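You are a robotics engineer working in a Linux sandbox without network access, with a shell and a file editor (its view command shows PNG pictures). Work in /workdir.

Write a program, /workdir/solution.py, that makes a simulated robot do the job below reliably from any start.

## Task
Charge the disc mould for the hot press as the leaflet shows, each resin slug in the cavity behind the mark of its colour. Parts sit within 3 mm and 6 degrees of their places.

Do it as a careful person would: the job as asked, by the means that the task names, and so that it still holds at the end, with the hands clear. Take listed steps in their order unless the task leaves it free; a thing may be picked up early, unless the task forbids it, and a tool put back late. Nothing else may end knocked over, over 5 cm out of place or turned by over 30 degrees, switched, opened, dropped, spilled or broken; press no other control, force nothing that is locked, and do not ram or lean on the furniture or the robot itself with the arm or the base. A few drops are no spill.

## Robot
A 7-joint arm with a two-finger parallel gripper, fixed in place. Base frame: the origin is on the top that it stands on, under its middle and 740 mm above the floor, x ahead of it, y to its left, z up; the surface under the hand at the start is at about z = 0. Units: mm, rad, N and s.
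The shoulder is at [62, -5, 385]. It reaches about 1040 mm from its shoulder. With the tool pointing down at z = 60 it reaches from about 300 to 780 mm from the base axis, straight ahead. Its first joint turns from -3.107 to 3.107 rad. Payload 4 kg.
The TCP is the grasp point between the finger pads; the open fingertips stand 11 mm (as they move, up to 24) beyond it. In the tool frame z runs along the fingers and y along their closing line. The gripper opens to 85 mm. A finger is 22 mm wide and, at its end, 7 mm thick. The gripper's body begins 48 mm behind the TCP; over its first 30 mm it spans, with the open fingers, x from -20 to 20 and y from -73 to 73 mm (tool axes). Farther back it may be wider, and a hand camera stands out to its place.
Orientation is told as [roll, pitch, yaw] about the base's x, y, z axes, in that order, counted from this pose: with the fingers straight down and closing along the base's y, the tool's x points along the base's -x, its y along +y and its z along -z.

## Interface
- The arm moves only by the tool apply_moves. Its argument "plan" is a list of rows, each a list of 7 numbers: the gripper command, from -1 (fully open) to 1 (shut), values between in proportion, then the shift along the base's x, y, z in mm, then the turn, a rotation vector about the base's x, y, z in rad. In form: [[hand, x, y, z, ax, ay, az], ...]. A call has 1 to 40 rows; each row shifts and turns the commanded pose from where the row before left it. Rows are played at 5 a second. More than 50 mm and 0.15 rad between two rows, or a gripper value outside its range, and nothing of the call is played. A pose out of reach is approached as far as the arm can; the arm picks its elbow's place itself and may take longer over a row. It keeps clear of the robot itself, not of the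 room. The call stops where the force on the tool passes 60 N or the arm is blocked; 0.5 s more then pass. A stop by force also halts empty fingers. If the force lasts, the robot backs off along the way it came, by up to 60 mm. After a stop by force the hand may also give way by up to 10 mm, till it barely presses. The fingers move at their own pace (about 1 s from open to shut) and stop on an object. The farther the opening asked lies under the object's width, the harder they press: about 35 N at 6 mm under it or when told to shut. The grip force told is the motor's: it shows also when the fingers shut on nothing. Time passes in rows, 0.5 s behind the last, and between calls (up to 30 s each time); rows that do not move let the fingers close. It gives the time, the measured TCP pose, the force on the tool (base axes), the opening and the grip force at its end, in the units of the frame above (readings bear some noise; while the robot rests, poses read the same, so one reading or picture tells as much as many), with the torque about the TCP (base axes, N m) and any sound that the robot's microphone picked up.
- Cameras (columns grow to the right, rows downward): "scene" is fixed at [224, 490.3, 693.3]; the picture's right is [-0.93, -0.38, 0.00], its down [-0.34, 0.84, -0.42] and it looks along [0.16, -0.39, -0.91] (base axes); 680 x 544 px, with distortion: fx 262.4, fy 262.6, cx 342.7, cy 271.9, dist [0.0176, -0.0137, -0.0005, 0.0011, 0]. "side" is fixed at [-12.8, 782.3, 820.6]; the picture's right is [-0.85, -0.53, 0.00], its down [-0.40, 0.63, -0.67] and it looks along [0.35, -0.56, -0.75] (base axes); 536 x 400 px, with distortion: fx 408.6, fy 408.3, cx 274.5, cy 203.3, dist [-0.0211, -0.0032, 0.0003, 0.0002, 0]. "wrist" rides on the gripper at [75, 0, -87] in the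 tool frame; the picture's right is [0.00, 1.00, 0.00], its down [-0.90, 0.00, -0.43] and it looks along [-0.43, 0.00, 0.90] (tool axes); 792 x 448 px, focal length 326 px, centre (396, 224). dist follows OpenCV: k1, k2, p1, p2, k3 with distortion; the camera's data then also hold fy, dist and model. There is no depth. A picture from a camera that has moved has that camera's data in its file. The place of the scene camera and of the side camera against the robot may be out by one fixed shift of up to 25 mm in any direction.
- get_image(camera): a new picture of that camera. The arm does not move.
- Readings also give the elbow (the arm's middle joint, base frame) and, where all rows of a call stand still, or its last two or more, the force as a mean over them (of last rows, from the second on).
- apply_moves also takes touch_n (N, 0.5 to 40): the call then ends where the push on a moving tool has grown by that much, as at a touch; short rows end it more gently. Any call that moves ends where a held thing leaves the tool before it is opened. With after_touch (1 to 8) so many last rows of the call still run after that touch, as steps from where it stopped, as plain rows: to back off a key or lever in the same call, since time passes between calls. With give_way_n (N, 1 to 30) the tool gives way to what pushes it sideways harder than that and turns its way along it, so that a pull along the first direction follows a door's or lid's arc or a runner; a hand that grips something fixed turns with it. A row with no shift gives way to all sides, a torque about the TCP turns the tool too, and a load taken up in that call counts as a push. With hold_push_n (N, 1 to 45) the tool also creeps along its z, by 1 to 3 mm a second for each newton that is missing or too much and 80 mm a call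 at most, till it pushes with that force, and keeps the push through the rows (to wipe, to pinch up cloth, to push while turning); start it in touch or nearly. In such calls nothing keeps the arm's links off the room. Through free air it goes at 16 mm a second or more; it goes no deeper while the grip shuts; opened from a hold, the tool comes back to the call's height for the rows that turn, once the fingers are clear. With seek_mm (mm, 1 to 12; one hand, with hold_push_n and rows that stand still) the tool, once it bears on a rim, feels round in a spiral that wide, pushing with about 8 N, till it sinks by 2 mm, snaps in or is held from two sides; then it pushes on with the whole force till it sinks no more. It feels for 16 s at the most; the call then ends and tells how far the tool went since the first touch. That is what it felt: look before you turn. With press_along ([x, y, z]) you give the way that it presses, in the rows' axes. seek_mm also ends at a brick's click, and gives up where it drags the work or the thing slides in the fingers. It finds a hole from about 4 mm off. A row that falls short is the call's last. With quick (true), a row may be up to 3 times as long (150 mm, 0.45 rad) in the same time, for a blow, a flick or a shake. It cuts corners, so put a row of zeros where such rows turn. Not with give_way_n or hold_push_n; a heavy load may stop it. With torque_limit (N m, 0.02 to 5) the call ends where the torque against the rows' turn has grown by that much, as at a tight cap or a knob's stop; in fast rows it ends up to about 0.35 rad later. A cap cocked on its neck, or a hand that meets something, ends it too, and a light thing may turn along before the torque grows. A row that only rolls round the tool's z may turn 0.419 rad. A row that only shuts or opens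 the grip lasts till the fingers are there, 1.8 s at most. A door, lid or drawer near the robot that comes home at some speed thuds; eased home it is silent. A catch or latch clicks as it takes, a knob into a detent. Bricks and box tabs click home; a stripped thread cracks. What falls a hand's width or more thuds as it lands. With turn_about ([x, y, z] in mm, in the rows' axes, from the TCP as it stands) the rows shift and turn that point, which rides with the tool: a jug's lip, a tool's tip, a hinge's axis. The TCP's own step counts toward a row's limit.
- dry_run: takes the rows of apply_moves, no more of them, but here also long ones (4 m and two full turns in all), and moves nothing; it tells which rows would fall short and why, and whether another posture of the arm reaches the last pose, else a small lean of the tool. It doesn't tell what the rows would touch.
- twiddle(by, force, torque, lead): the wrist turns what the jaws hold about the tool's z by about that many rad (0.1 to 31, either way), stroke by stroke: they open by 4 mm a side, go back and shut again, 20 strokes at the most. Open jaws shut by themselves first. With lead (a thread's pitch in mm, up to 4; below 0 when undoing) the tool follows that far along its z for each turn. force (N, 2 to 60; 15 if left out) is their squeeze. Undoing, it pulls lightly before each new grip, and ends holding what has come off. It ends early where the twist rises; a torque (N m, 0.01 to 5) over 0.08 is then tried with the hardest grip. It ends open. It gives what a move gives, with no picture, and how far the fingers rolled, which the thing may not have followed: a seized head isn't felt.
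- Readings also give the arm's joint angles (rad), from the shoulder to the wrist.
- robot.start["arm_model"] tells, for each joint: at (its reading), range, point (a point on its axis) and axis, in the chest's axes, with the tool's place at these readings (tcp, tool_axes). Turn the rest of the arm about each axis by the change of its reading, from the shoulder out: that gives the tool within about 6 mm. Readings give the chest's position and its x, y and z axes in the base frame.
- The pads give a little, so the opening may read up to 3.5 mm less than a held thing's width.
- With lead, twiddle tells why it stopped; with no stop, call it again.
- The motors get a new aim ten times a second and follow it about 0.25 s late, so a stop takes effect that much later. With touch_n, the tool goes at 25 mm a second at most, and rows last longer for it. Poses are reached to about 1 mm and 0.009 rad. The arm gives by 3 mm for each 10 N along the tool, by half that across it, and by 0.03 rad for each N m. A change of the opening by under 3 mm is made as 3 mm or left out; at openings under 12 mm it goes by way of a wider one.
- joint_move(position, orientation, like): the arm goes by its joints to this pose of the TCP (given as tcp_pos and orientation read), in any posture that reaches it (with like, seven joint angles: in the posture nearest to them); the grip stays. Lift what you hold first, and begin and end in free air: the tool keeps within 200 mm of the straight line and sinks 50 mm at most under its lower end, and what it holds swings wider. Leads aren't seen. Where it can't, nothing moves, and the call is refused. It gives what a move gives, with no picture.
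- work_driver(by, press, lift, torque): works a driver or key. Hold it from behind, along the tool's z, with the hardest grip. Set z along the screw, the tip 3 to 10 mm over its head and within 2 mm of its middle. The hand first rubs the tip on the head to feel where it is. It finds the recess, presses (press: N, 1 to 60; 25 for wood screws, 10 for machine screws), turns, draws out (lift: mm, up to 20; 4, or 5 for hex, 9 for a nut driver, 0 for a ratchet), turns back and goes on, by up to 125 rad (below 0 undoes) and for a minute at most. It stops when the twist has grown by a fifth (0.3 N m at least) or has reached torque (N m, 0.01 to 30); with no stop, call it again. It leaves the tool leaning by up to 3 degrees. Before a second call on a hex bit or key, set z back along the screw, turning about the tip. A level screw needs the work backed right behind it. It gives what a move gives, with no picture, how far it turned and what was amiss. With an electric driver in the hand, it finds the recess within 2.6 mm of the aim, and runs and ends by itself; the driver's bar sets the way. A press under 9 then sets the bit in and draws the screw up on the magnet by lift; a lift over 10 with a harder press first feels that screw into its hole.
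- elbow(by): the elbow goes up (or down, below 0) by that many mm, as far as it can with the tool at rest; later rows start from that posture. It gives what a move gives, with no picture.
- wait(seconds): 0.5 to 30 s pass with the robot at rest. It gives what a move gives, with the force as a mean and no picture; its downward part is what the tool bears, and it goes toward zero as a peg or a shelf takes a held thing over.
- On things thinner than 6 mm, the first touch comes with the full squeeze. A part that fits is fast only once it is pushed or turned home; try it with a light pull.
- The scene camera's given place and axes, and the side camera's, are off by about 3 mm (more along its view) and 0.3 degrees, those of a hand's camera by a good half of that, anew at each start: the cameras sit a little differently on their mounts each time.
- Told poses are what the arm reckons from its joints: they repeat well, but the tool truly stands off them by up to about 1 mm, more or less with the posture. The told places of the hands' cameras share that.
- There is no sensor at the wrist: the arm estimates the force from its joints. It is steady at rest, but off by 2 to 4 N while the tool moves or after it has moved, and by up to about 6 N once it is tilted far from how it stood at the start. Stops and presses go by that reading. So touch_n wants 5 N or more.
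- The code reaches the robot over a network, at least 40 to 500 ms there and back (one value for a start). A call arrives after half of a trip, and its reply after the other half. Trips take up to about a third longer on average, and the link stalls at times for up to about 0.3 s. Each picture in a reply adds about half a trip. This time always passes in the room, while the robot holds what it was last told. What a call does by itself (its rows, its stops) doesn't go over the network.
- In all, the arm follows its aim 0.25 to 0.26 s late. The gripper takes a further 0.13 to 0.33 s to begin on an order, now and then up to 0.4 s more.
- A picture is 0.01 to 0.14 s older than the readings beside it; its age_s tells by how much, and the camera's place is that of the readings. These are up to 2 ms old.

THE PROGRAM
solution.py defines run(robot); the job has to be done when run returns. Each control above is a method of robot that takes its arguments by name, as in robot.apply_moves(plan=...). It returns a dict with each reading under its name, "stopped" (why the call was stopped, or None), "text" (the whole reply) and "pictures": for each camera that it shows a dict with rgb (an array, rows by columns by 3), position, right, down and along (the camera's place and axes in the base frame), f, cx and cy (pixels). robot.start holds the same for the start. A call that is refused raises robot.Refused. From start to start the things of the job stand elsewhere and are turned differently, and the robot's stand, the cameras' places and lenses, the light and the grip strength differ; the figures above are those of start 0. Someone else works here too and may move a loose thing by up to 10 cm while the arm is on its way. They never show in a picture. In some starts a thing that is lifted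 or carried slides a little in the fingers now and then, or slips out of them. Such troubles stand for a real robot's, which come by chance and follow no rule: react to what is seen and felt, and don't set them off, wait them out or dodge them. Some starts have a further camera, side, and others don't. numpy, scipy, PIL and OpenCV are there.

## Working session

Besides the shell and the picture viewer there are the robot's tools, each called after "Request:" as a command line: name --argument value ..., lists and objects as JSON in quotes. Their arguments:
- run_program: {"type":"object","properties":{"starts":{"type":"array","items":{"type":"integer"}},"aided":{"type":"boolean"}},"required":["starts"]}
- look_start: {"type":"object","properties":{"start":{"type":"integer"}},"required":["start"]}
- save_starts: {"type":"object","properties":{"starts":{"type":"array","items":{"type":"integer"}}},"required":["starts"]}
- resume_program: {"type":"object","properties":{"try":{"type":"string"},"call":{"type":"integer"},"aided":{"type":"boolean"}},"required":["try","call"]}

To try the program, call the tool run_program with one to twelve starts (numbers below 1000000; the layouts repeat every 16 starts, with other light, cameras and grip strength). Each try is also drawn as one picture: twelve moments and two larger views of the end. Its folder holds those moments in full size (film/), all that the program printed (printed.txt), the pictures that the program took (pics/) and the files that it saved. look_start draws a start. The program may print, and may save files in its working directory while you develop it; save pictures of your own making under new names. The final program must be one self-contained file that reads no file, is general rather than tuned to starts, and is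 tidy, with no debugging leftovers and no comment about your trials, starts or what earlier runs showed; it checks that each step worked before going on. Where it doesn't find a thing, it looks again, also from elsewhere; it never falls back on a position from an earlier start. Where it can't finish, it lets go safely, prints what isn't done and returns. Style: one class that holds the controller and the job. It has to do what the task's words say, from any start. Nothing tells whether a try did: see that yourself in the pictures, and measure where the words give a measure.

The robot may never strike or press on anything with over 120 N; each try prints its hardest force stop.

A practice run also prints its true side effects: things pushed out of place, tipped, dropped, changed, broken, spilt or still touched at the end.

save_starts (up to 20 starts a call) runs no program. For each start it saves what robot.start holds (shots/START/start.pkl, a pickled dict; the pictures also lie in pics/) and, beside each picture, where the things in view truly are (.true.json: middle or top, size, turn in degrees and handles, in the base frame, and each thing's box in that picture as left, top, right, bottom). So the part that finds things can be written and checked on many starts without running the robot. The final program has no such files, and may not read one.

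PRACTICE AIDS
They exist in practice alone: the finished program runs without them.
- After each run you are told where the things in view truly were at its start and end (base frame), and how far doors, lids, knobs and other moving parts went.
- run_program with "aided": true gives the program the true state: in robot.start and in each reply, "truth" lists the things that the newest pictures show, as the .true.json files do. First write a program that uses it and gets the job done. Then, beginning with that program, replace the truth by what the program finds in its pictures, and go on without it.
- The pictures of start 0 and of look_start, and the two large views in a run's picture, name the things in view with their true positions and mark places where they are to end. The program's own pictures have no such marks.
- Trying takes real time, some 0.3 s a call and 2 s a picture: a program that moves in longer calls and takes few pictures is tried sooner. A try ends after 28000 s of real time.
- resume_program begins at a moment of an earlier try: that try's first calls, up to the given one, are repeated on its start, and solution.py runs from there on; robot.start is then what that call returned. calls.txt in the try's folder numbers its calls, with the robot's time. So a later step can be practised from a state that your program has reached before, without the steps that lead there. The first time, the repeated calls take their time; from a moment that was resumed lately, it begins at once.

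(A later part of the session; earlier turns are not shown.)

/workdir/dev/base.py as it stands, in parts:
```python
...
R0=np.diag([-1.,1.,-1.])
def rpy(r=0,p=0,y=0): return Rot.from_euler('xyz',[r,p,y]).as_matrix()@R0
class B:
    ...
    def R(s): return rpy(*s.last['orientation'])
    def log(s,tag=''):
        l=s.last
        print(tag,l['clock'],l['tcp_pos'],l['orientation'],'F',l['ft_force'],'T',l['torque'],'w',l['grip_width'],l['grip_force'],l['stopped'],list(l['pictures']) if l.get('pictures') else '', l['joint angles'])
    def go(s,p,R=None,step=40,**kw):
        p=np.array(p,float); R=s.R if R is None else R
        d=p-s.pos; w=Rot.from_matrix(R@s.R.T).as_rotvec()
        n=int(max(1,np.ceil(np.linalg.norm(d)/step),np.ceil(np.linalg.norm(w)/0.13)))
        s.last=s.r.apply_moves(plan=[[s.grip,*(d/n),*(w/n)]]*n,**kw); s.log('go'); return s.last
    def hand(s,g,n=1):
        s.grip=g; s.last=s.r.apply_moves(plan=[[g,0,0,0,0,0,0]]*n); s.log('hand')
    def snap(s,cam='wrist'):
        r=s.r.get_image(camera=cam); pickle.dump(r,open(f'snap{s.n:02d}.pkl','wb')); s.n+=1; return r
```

View /tmp/a.png

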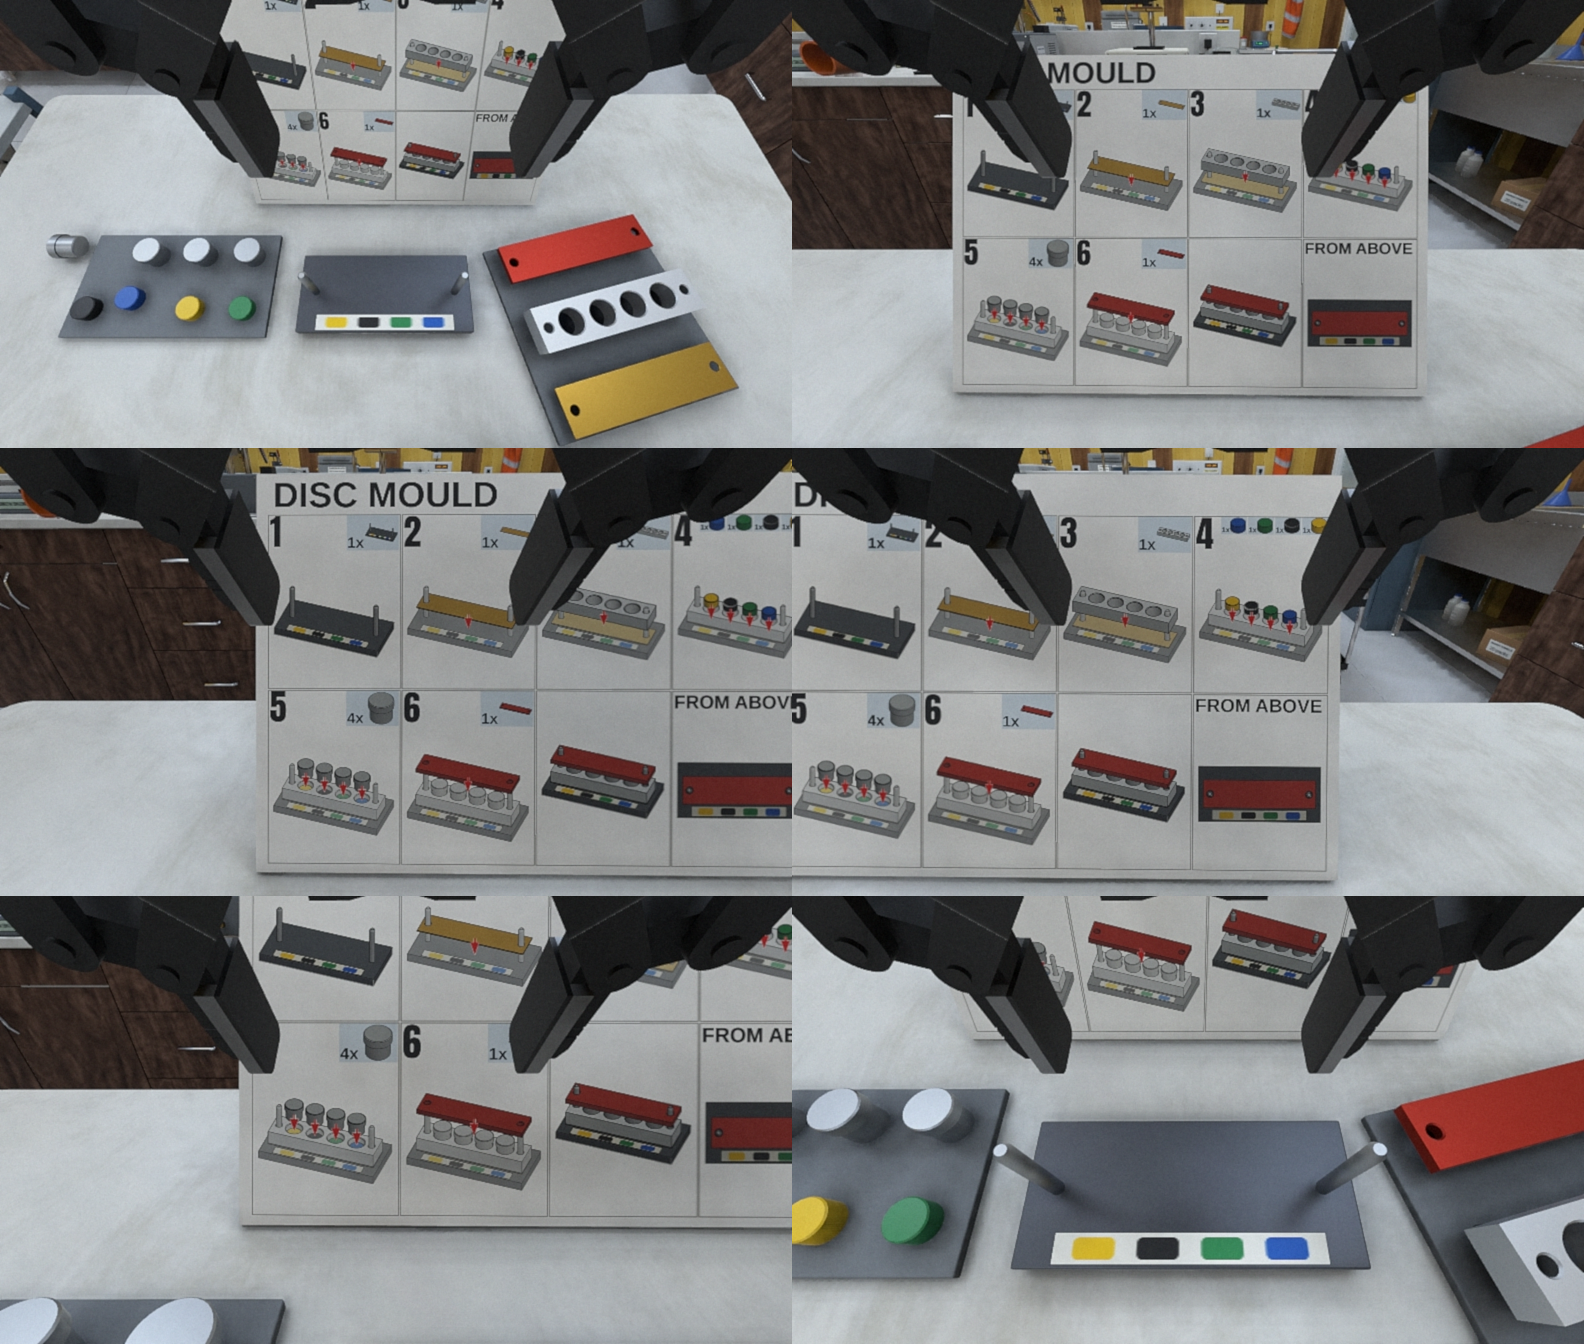

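View /tmp/b.png

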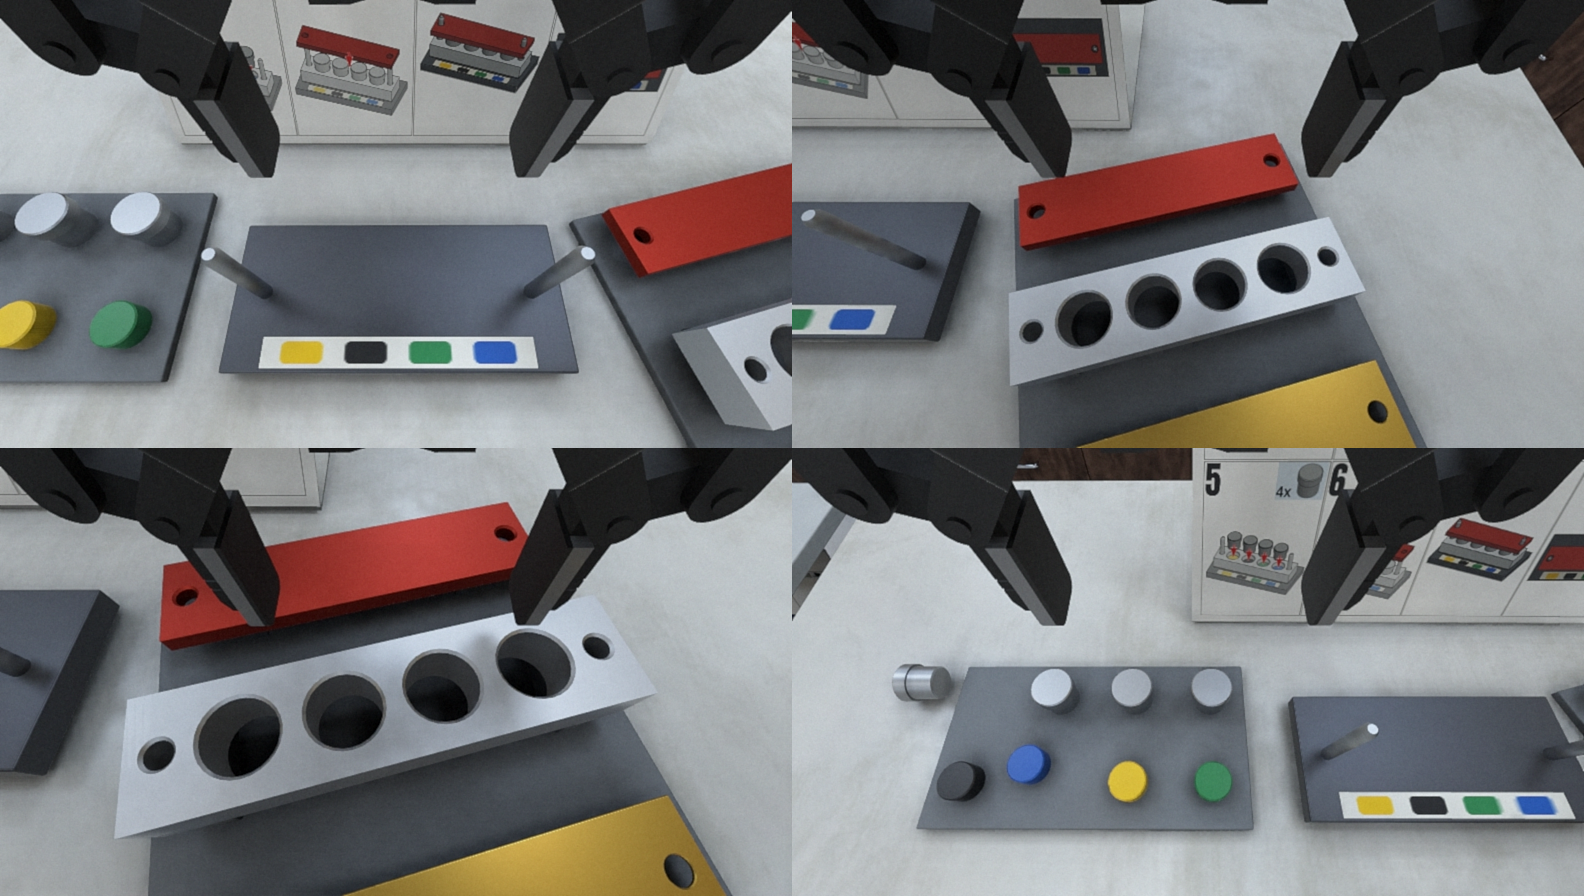

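```bash
cd /workdir; cat > dev/geo.py <<'E'
import numpy as np, json, cv2, pickle
def load(path):
    c=json.load(open(path.replace('.png','.json')))
    c={k:(np.array(v,float) if isinstance(v,list) else v) for k,v in c.items()}
    c['rgb']=cv2.imread(path)[:,:,::-1].copy(); return c
def proj(c,P):
    P=np.asarray(P,float)-c['position']; x=P@c['right'];y=P@c['down'];z=P@c['along']
    x,y=x/z,y/z
    if 'dist' in c:
        k1,k2,p1,p2,k3=c['dist']; r=x*x+y*y; g=1+k1*r+k2*r*r+k3*r**3
        x,y=x*g+2*p1*x*y+p2*(r+2*x*x),y*g+p1*(r+2*y*y)+2*p2*x*y
    return np.stack([c['cx']+c['f']*x,c['cy']+c.get('fy',c['f'])*y],-1)
def ortho(c,ctr,z,half,res=0.25):
    xs=np.arange(half[0],-half[0],-res)+ctr[0]; ys=np.arange(half[1],-half[1],-res)+ctr[1]
    X,Y=np.meshgrid(xs,ys,indexing='ij'); uv=proj(c,np.stack([X,Y,np.full_like(X,z)],-1)).astype(np.float32)
    return cv2.remap(c['rgb'],uv[...,0],uv[...,1],cv2.INTER_CUBIC)
def grid(im,ctr,half,res=0.25,step=10):
    im=im.copy()
    for a in range(int(np.ceil((ctr[0]-half[0])/step))*step,int(ctr[0]+half[0]),step):
        r=int(round((ctr[0]+half[0]-a)/res)); cv2.line(im,(0,r),(14,r),(255,0,255),1); cv2.putText(im,str(a),(15,r+4),0,0.35,(255,0,255))
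    for a in range(int(np.ceil((ctr[1]-half[1])/step))*step,int(ctr[1]+half[1]),step):
        r=int(round((ctr[1]+half[1]-a)/res)); cv2.line(im,(r,0),(r,14),(255,0,255),1); cv2.putText(im,str(a),(r-10,25),0,0.35,(255,0,255))
    return im
def save(p,im): cv2.imwrite(p,im[:,:,::-1])
E
cd dev; python3 -c "
from geo import *
c=load('../runs/003_start0/pics/017_wrist.png')
ims=[grid(ortho(c,(330,200),z,(65,130),0.2),(330,200),(65,130),0.2) for z in (14,92)]
save('/tmp/a.png',np.vstack(ims))
c=load('../runs/003_start0/pics/021_wrist.png')
a=grid(ortho(c,(304,-76),46,(65,130),0.2),(304,-76),(65,130),0.2)
c=load('../runs/003_start0/pics/030_wrist.png')
b=cv2.resize(c['rgb'][180:260,630:760],None,fx=10,fy=8,interpolation=cv2.INTER_CUBIC)
save('/tmp/b.png',np.vstack([a,b]))
"
```

```text
(no output)
```

View /tmp/a.png

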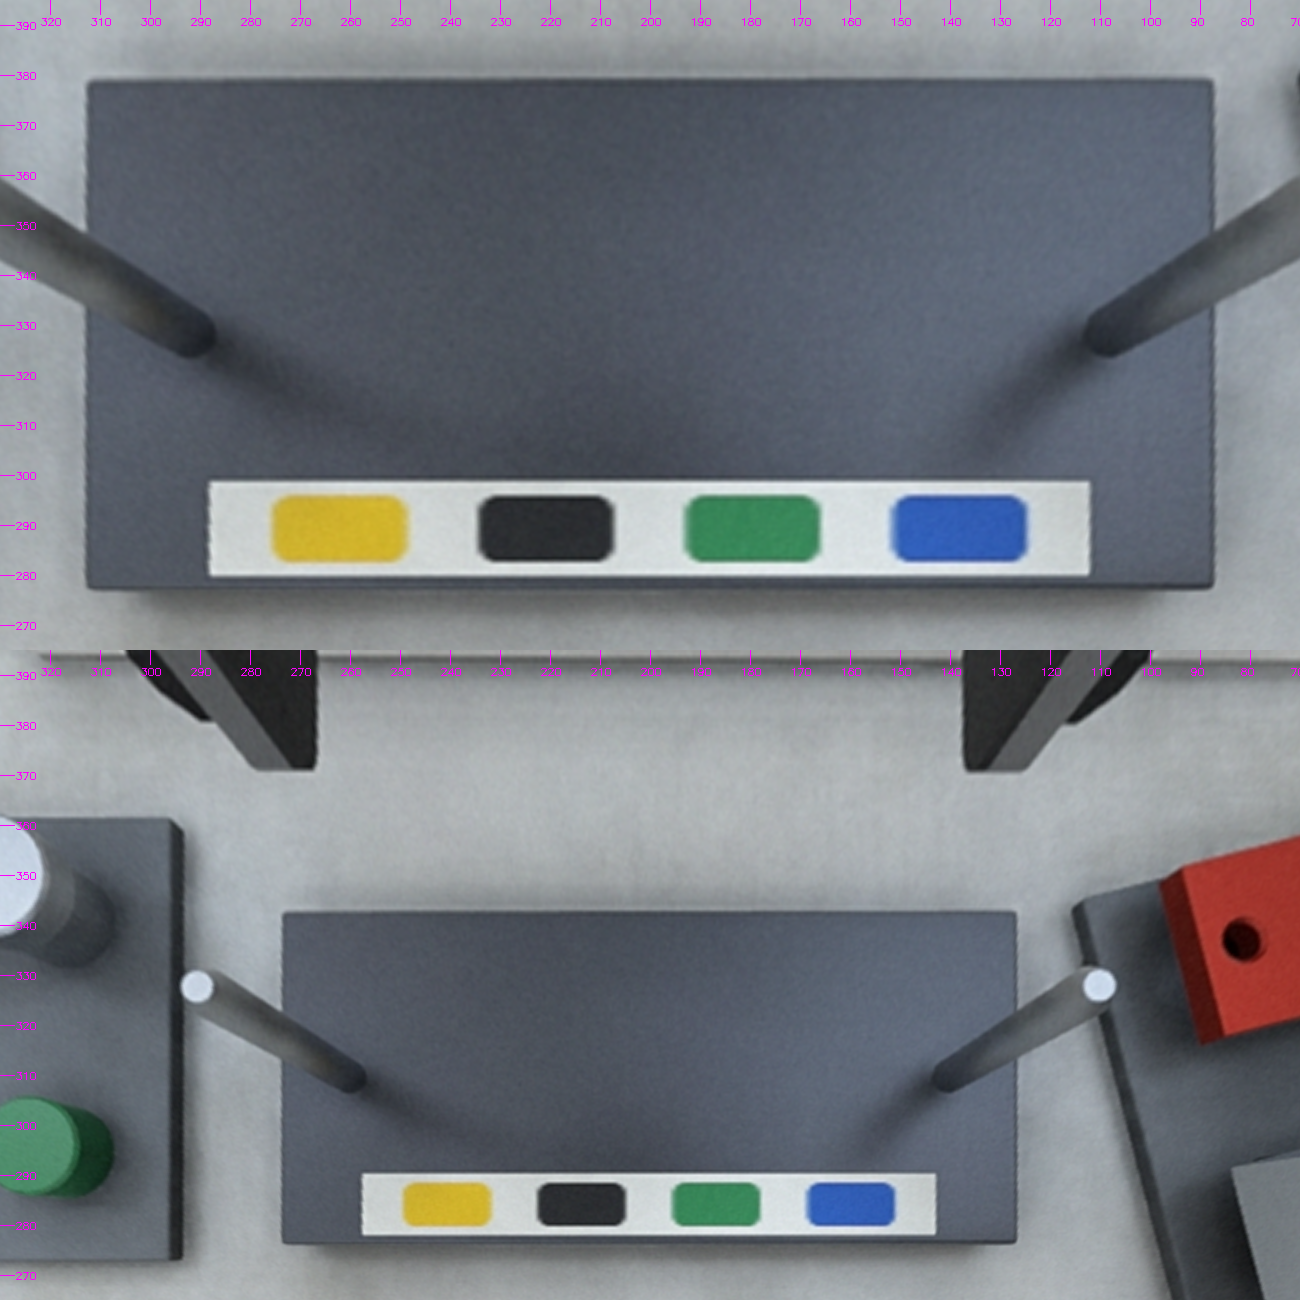

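View /tmp/b.png

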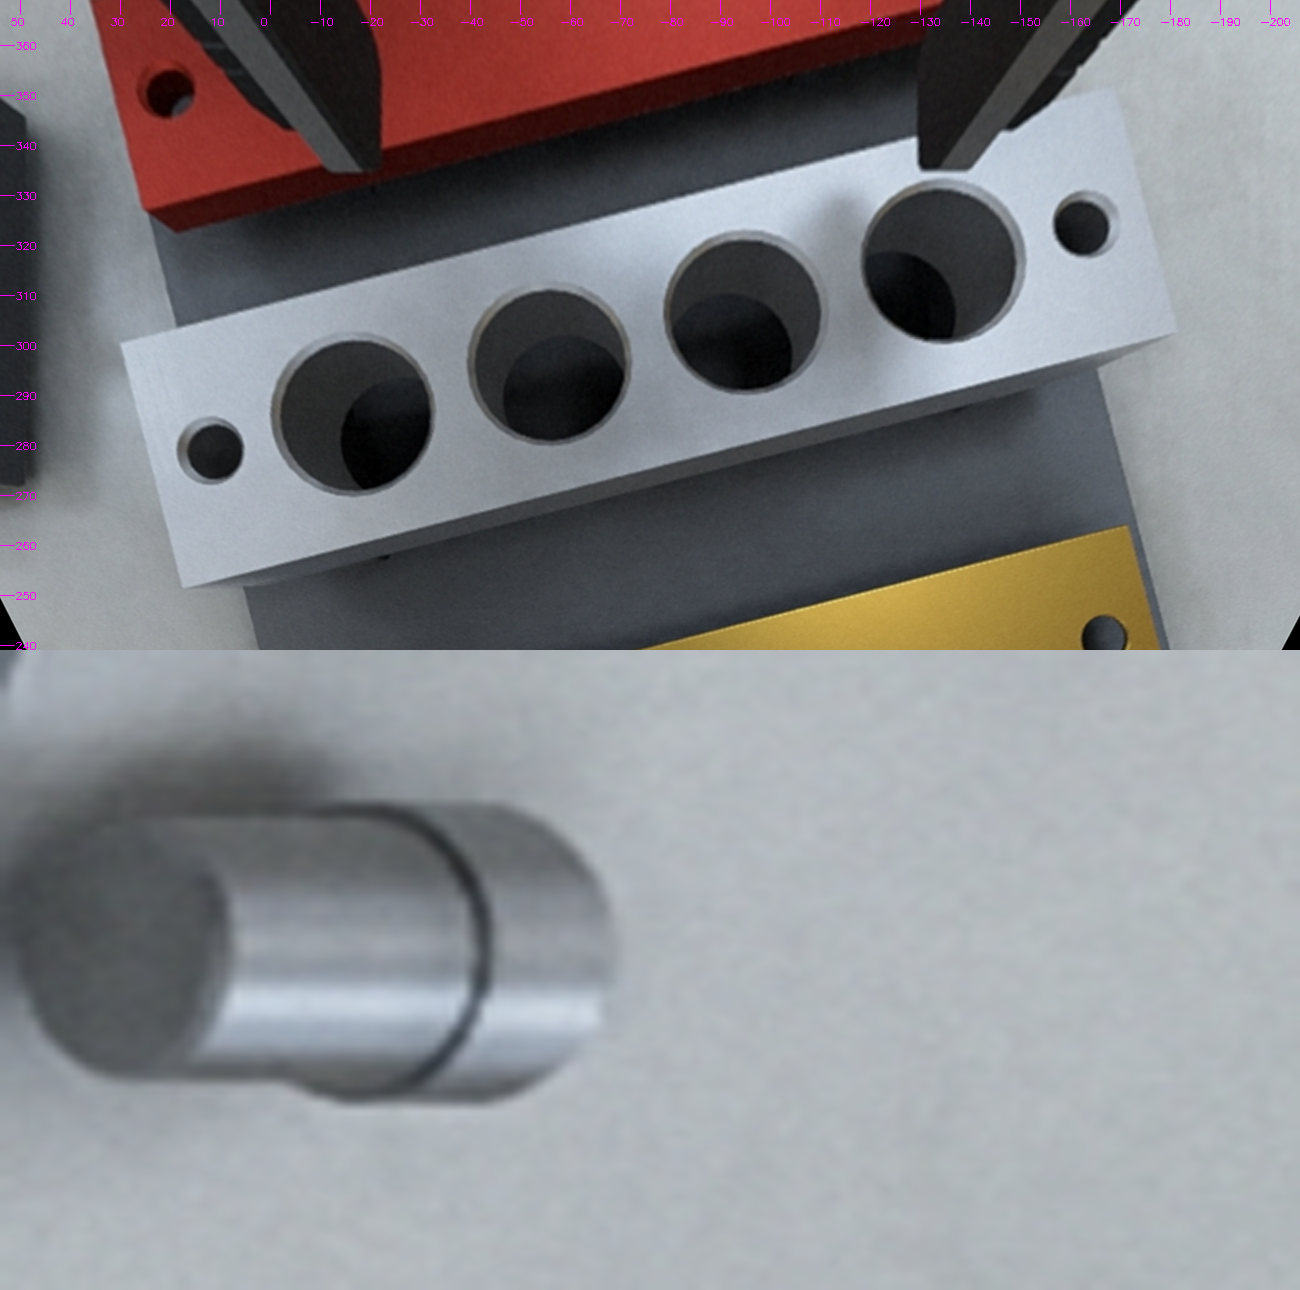

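```bash
cd /workdir; cat >> dev/base.py <<'E'
    def fk(s,q):
        m=s.r.start['arm_model']; T=np.eye(4); pts=[];ax=[]
        for a,p,q0,qq in zip(m['axis'],m['point'],m['at'],q):
            a=np.array(a)/np.linalg.norm(a);p=np.array(p)
            pts.append(T[:3,:3]@p+T[:3,3]); ax.append(T[:3,:3]@a)
            M=np.eye(4); M[:3,:3]=Rot.from_rotvec(a*(qq-q0)).as_matrix(); M[:3,3]=p-M[:3,:3]@p; T=T@M
        c=np.array(s.r.start['chest position'])
        return T[:3,:3]@np.array(m['tcp'])+T[:3,3]+c, T[:3,:3]@np.array(m['tool_axes']).T, np.array(pts)+c, np.array(ax)
    def ik(s,p,R):
        az=np.arctan2(p[1],p[0]-60); yaw=np.arctan2(-R[1,0],-R[0,0])
        q=np.array([az,0.5,0,1.7,0,0.95,(yaw-az)%(2*np.pi)-np.pi])
        for i in range(60):
            pp,RR,pts,ax=s.fk(q)
            e=np.r_[(p-pp)/300,Rot.from_matrix(R@RR.T).as_rotvec(),-q[2]*0.3]
            J=np.vstack([np.cross(ax,pp-pts).T/300,ax.T,[0,0,.3,0,0,0,0]])
            q+=np.clip(np.linalg.solve(J.T@J+1e-4*np.eye(7),J.T@e),-.3,.3)
        return q
    def jm(s,p,R):
        p=np.array(p,float); q=s.ik(p,R)
        s.last=s.r.joint_move(position=p.tolist(),orientation=Rot.from_matrix(R@R0).as_euler('xyz').tolist(),like=q.tolist()); s.log('jm %s'%np.round(q,2))
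    def fine(s,p,R=None,n=2):
        for i in range(n): s.go(p,R)
    def width(s,w,n=1): s.hand(1-2*w/85,n)
    def truth(s,name):
        return [t for t in s.last['truth'] if name in t['name']]
E
cat dev/base.py > solution.py; cat >> solution.py <<'E'
def run(robot):
    b=B(robot); T={t['name']:t for t in robot.start['truth']}
    print(robot.start['truth'][0])
    D=rpy(0,0,-np.pi/2)
    b.go([400,0,350],rpy())
    b.jm([330,200,330],D); b.snap()
    b.fine([330,200,330],D,3)
    b.go([330,-50,300],D); b.snap()
    b.go([330,550,300],D); b.snap()
    b.go([180,450,60],D)
    for w in (85,60,50,30,0):
        b.width(w,2); b.snap(); b.go([180,450,32],D); b.go([180,450,0],D,step=2,touch_n=6); print(b.last['text'][:200]); b.last=robot.wait(seconds=0.5); b.log('wait'); b.go([180,450,40],D)
    for d in (0.2,0.2,0.2,0.5,0.5,-0.5,-0.5,-0.2,-0.2,1,-1):
        b.last=robot.apply_moves(plan=[[b.grip,d,0,0,0,0,0]]); b.log('dx %s'%d)
    for d in (0,0,0):
        b.last=robot.apply_moves(plan=[[b.grip,0,0,0,0,0,0]]); b.log('zero')
    b.go([180,450,200],D); b.width(64)
    for k in range(3):
        b.go([220,-100,200],D); b.go([380,600,150],D)
E
```

```text
(no output)
```

Request:
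run_program --starts '[0]' --aided true

```text
start 0: the program ran to its end; ended at 111 s after 63 calls; force stops 0; side effects: none; picture: runs/004_start0/film.png
truly, at the start (base frame, mm): mould bolster middle [330.0, 200.0, 46.0], turned -90.0 degrees; brass liner plate middle [219.0, -98.0, 21.0], turned -76.0 degrees; cavity block middle [304.0, -76.0, 33.0], turned -76.0 degrees; pressure plate middle [388.0, -54.0, 25.0], turned -76.0 degrees; yellow resin slug middle [309.0, 447.0, 16.0], turned -90.0 degrees; mould punch middle [394.0, 639.0, 16.0], turned -27.0 degrees; black resin slug middle [309.0, 579.0, 16.0], turned -90.0 degrees; mould punch middle [381.0, 513.0, 23.0], turned -90.0 degrees; green resin slug middle [309.0, 381.0, 16.0], turned -90.0 degrees; mould punch middle [381.0, 447.0, 23.0], turned -90.0 degrees; blue resin slug middle [322.0, 528.0, 16.0], turned 129.0 degrees; mould punch middle [381.0, 381.0, 23.0], turned -90.0 degrees; disc mould leaflet middle [563.0, 186.0, 133.0], turned -90.0 degrees; plate board middle [304.0, -76.0, 10.0], turned -76.0 degrees
truly, at the end (base frame, mm): mould bolster middle [330.0, 200.0, 46.0], turned -90.0 degrees; brass liner plate middle [219.0, -98.0, 21.0], turned -76.0 degrees; cavity block middle [304.0, -76.0, 33.0], turned -76.0 degrees; pressure plate middle [388.0, -54.0, 25.0], turned -76.0 degrees; yellow resin slug middle [309.0, 447.0, 16.0], turned -90.0 degrees; mould punch middle [394.0, 639.0, 16.0], turned -27.0 degrees; black resin slug middle [309.0, 579.0, 16.0], turned -90.0 degrees; mould punch middle [381.0, 513.0, 23.0], turned -90.0 degrees; green resin slug middle [309.0, 381.0, 16.0], turned -90.0 degrees; mould punch middle [381.0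, 447.0, 23.0], turned -90.0 degrees; blue resin slug middle [322.0, 528.0, 16.0], turned 129.0 degrees; mould punch middle [381.0, 381.0, 23.0], turned -90.0 degrees; charge board middle [345.0, 480.0, 4.0], turned -90.0 degrees
  [1.269, 0.93, -0.051, 1.794, 0.089, 0.414, 0.188]
dx -0.2 75.0 [180.4, 450.0, 39.9] [-0.003, 0.007, -1.571] F [0.3, 2.2, 0.8] T [-0.23, 0.01, 0.13] w 0.0 25.4 None  [1.269, 0.93, -0.051, 1.794, 0.089, 0.414, 0.188]
dx -0.2 76.0 [180.3, 450.0, 39.9] [-0.003, 0.007, -1.571] F [0.4, 2.2, 0.8] T [-0.21, 0.02, 0.12] w 0.0 25.6 None  [1.269, 0.93, -0.051, 1.794, 0.089, 0.414, 0.188]
dx 1 77.0 [180.4, 450.0, 39.9] [-0.003, 0.007, -1.571] F [0.4, 2.2, 0.7] T [-0.21, 0.02, 0.13] w 0.0 25.6 None  [1.269, 0.93, -0.051, 1.794, 0.089, 0.414, 0.188]
dx -1 77.9 [180.3, 450.0, 39.9] [-0.003, 0.007, -1.571] F [0.2, 2.3, 0.7] T [-0.23, 0.0, 0.13] w 0.0 25.8 None  [1.269, 0.93, -0.051, 1.794, 0.089, 0.414, 0.188]
zero 78.9 [180.3, 450.0, 39.9] [-0.003, 0.007, -1.571] F [0.2, 2.1, 0.7] T [-0.2, 0.0, 0.13] w 0.0 25.4 None  [1.269, 0.93, -0.051, 1.794, 0.089, 0.414, 0.188]
zero 79.8 [180.3, 450.0, 39.9] [-0.003, 0.007, -1.571] F [0.2, 2.2, 0.7] T [-0.22, 0.0, 0.13] w 0.0 25.8 None  [1.269, 0.93, -0.051, 1.794, 0.089, 0.414, 0.188]
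zero 80.8 [180.3, 450.0, 39.9] [-0.003, 0.007, -1.571] F [0.2, 2.2, 0.8] T [-0.2, 0.0, 0.12] w 0.0 25.5 None  [1.269, 0.93, -0.051, 1.794, 0.089, 0.414, 0.188]
go 82.7 [179.5, 449.6, 200.4] [0.002, 0.004, -1.571] F [-0.2, 3.2, -0.2] T [-0.45, -0.06, 0.1] w 0.0 26.2 None  [1.246, 0.613, -0.094, 1.738, 0.077, 0.792, 0.194]
hand 84.7 [179.4, 449.7, 199.9] [0.002, 0.002, -1.571] F [-0.2, 3.1, -0.3] T [-0.44, -0.05, 0.09] w 63.6 0.1 None  [1.246, 0.613, -0.094, 1.737, 0.077, 0.792, 0.194]
go 88.3 [202.6, 141.5, 200.0] [-0.004, -0.007, -1.571] F [-0.2, 2.9, 1.0] T [-0.39, -0.03, 0.14] w 63.6 0.1 None  [0.141, 0.274, -0.757, 2.527, 0.435, 0.459, 0.295]
go 92.7 [380.1, 600.7, 151.5] [0.005, 0.005, -1.571] F [-1.8, 2.0, -0.8] T [-0.23, -0.37, 0.14] w 63.9 0.0 None  [0.918, 1.19, -0.543, 0.754, 0.525, 1.286, 0.274]
go 98.6 [255.4, 48.0, 191.4] [-0.01, -0.005, -1.569] F [1.5, 1.1, 1.0] T [-0.09, 0.23, 0.13] w 63.6 0.0 None  [-0.73, 0.784, -1.503, 2.529, 1.077, 0.923, -0.026]
go 102.6 [379.0, 599.7, 148.5] [0.003, 0.002, -1.578] F [0.0, 0.9, 0.1] T [-0.23, -0.01, 0.2] w 63.6 0.0 None  [0.812, 1.319, -1.068, 0.749, 1.031, 1.433, 0.106]
go 106.4 [256.6, 45.9, 191.8] [-0.006, -0.002, -1.571] F [-0.2, 2.0, -0.5] T [-0.25, 0.01, 0.11] w 63.6 0.1 None  [-0.747, 0.785, -1.508, 2.531, 1.08, 0.922, -0.017]
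go 110.4 [379.5, 598.9, 148.9] [-0.006, -0.002, -1.571] F [0.0, 0.4, -1.5] T [-0.07, -0.02, 0.08] w 63.9 0.1 None  [0.812, 1.323, -1.073, 0.737, 1.028, 1.443, 0.124]
```

```bash
cd /workdir; cat $(ls -d runs/*|tail -1)/printed.txt | cut -c1-220
```

```text
{'name': 'mould bolster', 'centre': [330.0, 200.0, 46.0], 'size': [220.0, 100.0, 92.0], 'yaw': -90.0, 'tilt': 0, 'foot_top_z': [0.0, 92.0]}
go 1.7 [400.0, 0.5, 349.9] [0.0, -0.006, 0.0] F [1.5, 1.6, 0.6] T [-0.17, 0.12, 0.04] w 85.2 0.1 None  [0.855, 0.188, 1.014, 1.927, -0.178, 1.115, -2.911]
jm [0.63 0.16 0.   1.95 0.   1.03 0.94] 13.7 [330.2, 199.9, 329.7] [0.002, 0.002, -1.575] F [2.9, 1.0, 0.8] T [-0.06, 0.33, 0.21] w 85.2 0.0 None  [0.66, 0.155, 0.033, 1.955, -0.007, 1.03, 0.942]
go 15.0 [330.2, 199.8, 329.7] [0.002, 0.002, -1.566] F [2.9, 1.1, 0.7] T [-0.07, 0.3, 0.18] w 85.2 0.0 None  [0.66, 0.155, 0.031, 1.955, -0.007, 1.03, 0.951]
go 15.9 [329.8, 200.9, 330.8] [-0.007, -0.002, -1.574] F [2.3, 0.8, 0.1] T [-0.04, 0.24, 0.1] w 85.2 0.0 None  [0.661, 0.161, 0.031, 1.944, -0.009, 1.044, 0.942]
go 16.9 [329.7, 199.0, 329.7] [0.002, 0.002, -1.566] F [1.3, 2.0, -0.1] T [-0.17, 0.17, 0.06] w 85.2 0.2 None  [0.658, 0.154, 0.031, 1.957, -0.007, 1.03, 0.953]
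go 19.8 [330.2, -48.7, 301.0] [0.005, -0.005, -1.573] F [0.1, 0.2, 0.0] T [-0.08, 0.12, 0.11] w 85.2 0.1 None  [0.159, 0.054, 0.358, 2.187, -0.019, 0.899, 1.778]
go 24.6 [330.0, 548.7, 299.3] [-0.004, 0.0, -1.567] F [-1.3, 1.6, 0.3] T [-0.17, -0.17, 0.01] w 85.2 0.0 None  [1.087, 0.812, -0.052, 0.972, 0.035, 1.36, 0.443]
go 27.5 [179.8, 449.6, 60.1] [-0.002, 0.0, -1.576] F [0.1, 1.0, 0.4] T [-0.08, -0.03, 0.27] w 85.2 0.0 None  [1.279, 0.887, -0.042, 1.792, 0.068, 0.464, 0.201]
hand 29.6 [179.5, 450.7, 60.1] [-0.002, 0.0, -1.576] F [-1.1, 0.5, 0.4] T [-0.01, -0.17, 0.23] w 85.2 0.1 None  [1.281, 0.888, -0.04, 1.791, 0.066, 0.466, 0.199]
go 31.0 [180.3, 450.2, 31.7] [-0.002, 0.0, -1.567] F [-0.6, 1.2, 0.8] T [-0.15, -0.13, 0.19] w 85.2 0.1 None  [1.281, 0.949, -0.038, 1.787, 0.075, 0.407, 0.202]
go 34.3 [179.8, 449.8, 10.7] [0.0, 0.0, -1.567] F [0.1, -0.2, 1.3] T [-0.01, 0.1, 0.14] w 85.2 0.3 stopped in row 13: the force on the tool changed by as much as was asked; the commanded pose now lies on the row's line, 
clock: 34.3
tcp_pos: [179.8, 449.8, 10.7]
orientation: [0.0, 0.0, -1.567]
ft_force: [0.1, -0.2, 1.3]
torque: [-0.01, 0.1, 0.14]
grip_width: 85.2
grip_force: 0.3
joint angles: [1.285, 0.997, -0.035, 1.
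wait 35.6 [179.9, 449.8, 10.8] [0.0, 0.0, -1.567] F [0.2, -0.2, 1.1] T [0.01, 0.12, 0.13] w 85.2 0.1 None  [1.285, 0.997, -0.035, 1.778, 0.079, 0.367, 0.197]
go 36.5 [180.5, 449.6, 40.3] [0.004, 0.0, -1.578] F [0.1, 2.6, -0.6] T [-0.3, 0.01, 0.11] w 85.2 0.2 None  [1.285, 0.93, -0.035, 1.792, 0.077, 0.419, 0.188]
hand 38.3 [180.3, 450.1, 40.4] [0.005, 0.0, -1.576] F [-0.7, 2.6, -0.3] T [-0.29, -0.06, 0.1] w 60.3 0.1 None  [1.288, 0.93, -0.033, 1.791, 0.077, 0.421, 0.188]
go 39.6 [179.3, 449.8, 31.7] [-0.003, -0.002, -1.567] F [-0.1, 2.2, 1.1] T [-0.3, 0.11, 0.08] w 60.3 0.1 None  [1.279, 0.951, -0.042, 1.784, 0.079, 0.41, 0.197]
go 42.2 [179.7, 449.5, 18.8] [0.0, -0.002, -1.569] F [0.4, 1.4, 2.0] T [-0.28, 0.22, 0.15] w 60.3 0.4 stopped in row 9: the force on the tool changed by as much as was asked; the commanded pose now lies on the row's line
clock: 42.2
tcp_pos: [179.7, 449.5, 18.8]
orientation: [0.0, -0.002, -1.569]
ft_force: [0.4, 1.4, 2.0]
torque: [-0.28, 0.22, 0.15]
grip_width: 60.3
grip_force: 0.4
joint angles: [1.285, 0.979, -0.037,
wait 43.5 [179.8, 449.5, 18.8] [0.0, -0.002, -1.569] F [0.5, 1.6, 1.5] T [-0.29, 0.24, 0.15] w 60.3 0.0 None  [1.285, 0.979, -0.037, 1.782, 0.082, 0.382, 0.192]
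go 44.5 [179.6, 450.2, 40.5] [0.0, 0.004, -1.569] F [2.1, 1.3, -0.3] T [-0.25, 0.2, 0.1] w 60.3 0.0 None  [1.281, 0.93, -0.042, 1.792, 0.082, 0.417, 0.192]
hand 45.9 [179.5, 450.5, 39.5] [0.002, 0.004, -1.569] F [1.8, 0.4, 0.8] T [-0.1, 0.18, 0.1] w 50.4 0.0 None  [1.281, 0.932, -0.04, 1.792, 0.082, 0.415, 0.192]
go 47.2 [180.3, 450.2, 32.1] [0.0, 0.002, -1.578] F [1.3, 0.3, 2.7] T [-0.08, 0.13, 0.13] w 50.4 0.1 None  [1.281, 0.949, -0.038, 1.787, 0.08, 0.405, 0.187]
go 49.8 [180.1, 449.3, 21.0] [0.0, 0.0, -1.578] F [0.2, 0.8, 1.9] T [-0.08, 0.11, 0.11] w 50.4 0.1 stopped in row 9: the force on the tool changed by as much as was asked; the commanded pose now lies on the row's line, a
clock: 49.8
tcp_pos: [180.1, 449.3, 21.0]
orientation: [0.0, 0.0, -1.578]
ft_force: [0.2, 0.8, 1.9]
torque: [-0.08, 0.11, 0.11]
grip_width: 50.4
grip_force: 0.1
joint angles: [1.283, 0.974, -0.037, 1.
wait 51.1 [180.1, 449.3, 21.0] [0.0, 0.002, -1.578] F [0.3, 0.9, 1.6] T [-0.07, 0.12, 0.12] w 50.4 0.1 None  [1.283, 0.974, -0.037, 1.787, 0.082, 0.382, 0.185]
go 52.0 [180.2, 450.0, 40.1] [0.0, 0.0, -1.562] F [0.1, 2.6, -0.2] T [-0.32, -0.03, 0.08] w 50.4 0.1 None  [1.278, 0.932, -0.045, 1.789, 0.087, 0.422, 0.195]
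hand 53.7 [180.3, 449.9, 39.6] [0.0, -0.002, -1.562] F [0.1, 2.8, 0.2] T [-0.34, -0.01, 0.09] w 30.3 0.1 None  [1.278, 0.934, -0.045, 1.787, 0.087, 0.424, 0.195]
go 55.0 [179.8, 450.9, 32.4] [0.0, -0.002, -1.571] F [-0.6, 1.6, 1.4] T [-0.2, -0.09, 0.1] w 30.3 0.0 None  [1.281, 0.949, -0.042, 1.782, 0.086, 0.414, 0.187]
go 57.2 [180.1, 449.5, 23.4] [0.0, -0.002, -1.571] F [-0.3, 1.0, 3.1] T [-0.16, 0.04, 0.06] w 30.3 0.0 stopped in row 7: the force on the tool changed by as much as was asked; the commanded pose now lies on the row's lin
clock: 57.2
tcp_pos: [180.1, 449.5, 23.4]
orientation: [0.0, -0.002, -1.571]
ft_force: [-0.3, 1.0, 3.1]
torque: [-0.16, 0.04, 0.06]
grip_width: 30.3
grip_force: 0.0
joint angles: [1.281, 0.969, -0.04,
wait 58.5 [180.1, 449.8, 23.4] [0.0, -0.002, -1.571] F [0.0, 1.2, 2.5] T [-0.15, 0.06, 0.07] w 30.3 0.0 None  [1.281, 0.969, -0.04, 1.782, 0.087, 0.393, 0.187]
go 59.5 [180.0, 449.8, 40.6] [0.0, 0.0, -1.571] F [0.7, 2.3, -1.3] T [-0.38, 0.09, 0.04] w 30.3 0.1 None  [1.278, 0.93, -0.044, 1.789, 0.087, 0.424, 0.187]
hand 61.3 [179.8, 450.6, 40.0] [0.0, 0.0, -1.571] F [0.4, 1.8, 0.4] T [-0.29, 0.06, 0.04] w 0.0 25.6 None  [1.279, 0.932, -0.044, 1.787, 0.086, 0.426, 0.187]
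go 62.6 [180.3, 449.8, 32.0] [0.0, -0.002, -1.571] F [0.5, 0.4, 2.4] T [-0.1, 0.0, 0.11] w 0.0 25.9 None  [1.279, 0.949, -0.044, 1.785, 0.087, 0.41, 0.185]
go 64.8 [180.2, 449.8, 23.8] [0.0, -0.002, -1.571] F [0.8, 0.0, 2.1] T [0.0, 0.08, 0.16] w 0.0 26.0 stopped in row 8: the force on the tool changed by as much as was asked; the commanded pose now lies on the row's line, 
clock: 64.8
tcp_pos: [180.2, 449.8, 23.8]
orientation: [0.0, -0.002, -1.571]
ft_force: [0.8, 0.0, 2.1]
torque: [0.0, 0.08, 0.16]
grip_width: 0.0
grip_force: 26.0
joint angles: [1.279, 0.969, -0.042, 1
wait 66.1 [180.3, 450.0, 23.8] [0.0, -0.002, -1.571] F [1.0, 0.2, 1.5] T [0.01, 0.1, 0.16] w 0.0 25.9 None  [1.279, 0.969, -0.042, 1.784, 0.089, 0.393, 0.185]
go 67.0 [179.6, 449.7, 40.1] [-0.003, 0.007, -1.571] F [0.8, 2.7, -0.5] T [-0.28, 0.07, 0.0] w 0.0 25.8 None  [1.271, 0.93, -0.051, 1.798, 0.089, 0.41, 0.188]
dx 0.2 68.2 [179.5, 449.5, 39.9] [-0.003, 0.007, -1.571] F [0.8, 3.0, -0.4] T [-0.33, 0.08, 0.01] w 0.0 26.4 None  [1.271, 0.93, -0.051, 1.798, 0.089, 0.412, 0.188]
dx 0.2 69.2 [180.4, 450.0, 40.0] [-0.003, 0.007, -1.571] F [0.6, 2.3, -0.2] T [-0.21, 0.1, 0.07] w 0.0 25.6 None  [1.269, 0.93, -0.051, 1.794, 0.089, 0.414, 0.188]
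dx 0.2 70.2 [180.3, 449.9, 39.8] [-0.003, 0.007, -1.571] F [0.5, 2.3, -0.1] T [-0.22, 0.09, 0.06] w 0.0 26.0 None  [1.269, 0.93, -0.051, 1.794, 0.089, 0.414, 0.188]
dx 0.5 71.1 [180.4, 449.9, 39.8] [-0.003, 0.007, -1.571] F [0.6, 2.3, -0.1] T [-0.22, 0.1, 0.08] w 0.0 25.8 None  [1.269, 0.93, -0.051, 1.794, 0.089, 0.414, 0.188]
dx 0.5 72.1 [181.7, 449.3, 40.1] [-0.003, 0.007, -1.571] F [-0.3, 2.7, 0.6] T [-0.29, -0.06, 0.11] w 0.0 25.7 None  [1.265, 0.93, -0.052, 1.796, 0.089, 0.412, 0.192]
dx -0.5 73.0 [180.3, 450.1, 39.9] [-0.003, 0.007, -1.571] F [0.2, 2.2, 0.6] T [-0.22, 0.0, 0.13] w 0.0 25.7 None  [1.269, 0.93, -0.051, 1.794, 0.089, 0.414, 0.188]
dx -0.5 74.0 [180.3, 450.0, 39.9] [-0.003, 0.007, -1.571] F [0.3, 2.1, 0.8] T [-0.19, 0.02, 0.13] w 0.0 25.9 None  [1.269, 0.93, -0.051, 1.794, 0.089, 0.414, 0.188]
dx -0.2 75.0 [180.4, 450.0, 39.9] [-0.003, 0.007, -1.571] F [0.3, 2.2, 0.8] T [-0.23, 0.01, 0.13] w 0.0 25.4 None  [1.269, 0.93, -0.051, 1.794, 0.089, 0.414, 0.188]
dx -0.2 76.0 [180.3, 450.0, 39.9] [-0.003, 0.007, -1.571] F [0.4, 2.2, 0.8] T [-0.21, 0.02, 0.12] w 0.0 25.6 None  [1.269, 0.93, -0.051, 1.794, 0.089, 0.414, 0.188]
dx 1 77.0 [180.4, 450.0, 39.9] [-0.003, 0.007, -1.571] F [0.4, 2.2, 0.7] T [-0.21, 0.02, 0.13] w 0.0 25.6 None  [1.269, 0.93, -0.051, 1.794, 0.089, 0.414, 0.188]
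dx -1 77.9 [180.3, 450.0, 39.9] [-0.003, 0.007, -1.571] F [0.2, 2.3, 0.7] T [-0.23, 0.0, 0.13] w 0.0 25.8 None  [1.269, 0.93, -0.051, 1.794, 0.089, 0.414, 0.188]
zero 78.9 [180.3, 450.0, 39.9] [-0.003, 0.007, -1.571] F [0.2, 2.1, 0.7] T [-0.2, 0.0, 0.13] w 0.0 25.4 None  [1.269, 0.93, -0.051, 1.794, 0.089, 0.414, 0.188]
zero 79.8 [180.3, 450.0, 39.9] [-0.003, 0.007, -1.571] F [0.2, 2.2, 0.7] T [-0.22, 0.0, 0.13] w 0.0 25.8 None  [1.269, 0.93, -0.051, 1.794, 0.089, 0.414, 0.188]
zero 80.8 [180.3, 450.0, 39.9] [-0.003, 0.007, -1.571] F [0.2, 2.2, 0.8] T [-0.2, 0.0, 0.12] w 0.0 25.5 None  [1.269, 0.93, -0.051, 1.794, 0.089, 0.414, 0.188]
go 82.7 [179.5, 449.6, 200.4] [0.002, 0.004, -1.571] F [-0.2, 3.2, -0.2] T [-0.45, -0.06, 0.1] w 0.0 26.2 None  [1.246, 0.613, -0.094, 1.738, 0.077, 0.792, 0.194]
hand 84.7 [179.4, 449.7, 199.9] [0.002, 0.002, -1.571] F [-0.2, 3.1, -0.3] T [-0.44, -0.05, 0.09] w 63.6 0.1 None  [1.246, 0.613, -0.094, 1.737, 0.077, 0.792, 0.194]
go 88.3 [202.6, 141.5, 200.0] [-0.004, -0.007, -1.571] F [-0.2, 2.9, 1.0] T [-0.39, -0.03, 0.14] w 63.6 0.1 None  [0.141, 0.274, -0.757, 2.527, 0.435, 0.459, 0.295]
go 92.7 [380.1, 600.7, 151.5] [0.005, 0.005, -1.571] F [-1.8, 2.0, -0.8] T [-0.23, -0.37, 0.14] w 63.9 0.0 None  [0.918, 1.19, -0.543, 0.754, 0.525, 1.286, 0.274]
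go 98.6 [255.4, 48.0, 191.4] [-0.01, -0.005, -1.569] F [1.5, 1.1, 1.0] T [-0.09, 0.23, 0.13] w 63.6 0.0 None  [-0.73, 0.784, -1.503, 2.529, 1.077, 0.923, -0.026]
go 102.6 [379.0, 599.7, 148.5] [0.003, 0.002, -1.578] F [0.0, 0.9, 0.1] T [-0.23, -0.01, 0.2] w 63.6 0.0 None  [0.812, 1.319, -1.068, 0.749, 1.031, 1.433, 0.106]
go 106.4 [256.6, 45.9, 191.8] [-0.006, -0.002, -1.571] F [-0.2, 2.0, -0.5] T [-0.25, 0.01, 0.11] w 63.6 0.1 None  [-0.747, 0.785, -1.508, 2.531, 1.08, 0.922, -0.017]
go 110.4 [379.5, 598.9, 148.9] [-0.006, -0.002, -1.571] F [0.0, 0.4, -1.5] T [-0.07, -0.02, 0.08] w 63.9 0.1 None  [0.812, 1.323, -1.073, 0.737, 1.028, 1.443, 0.124]
```

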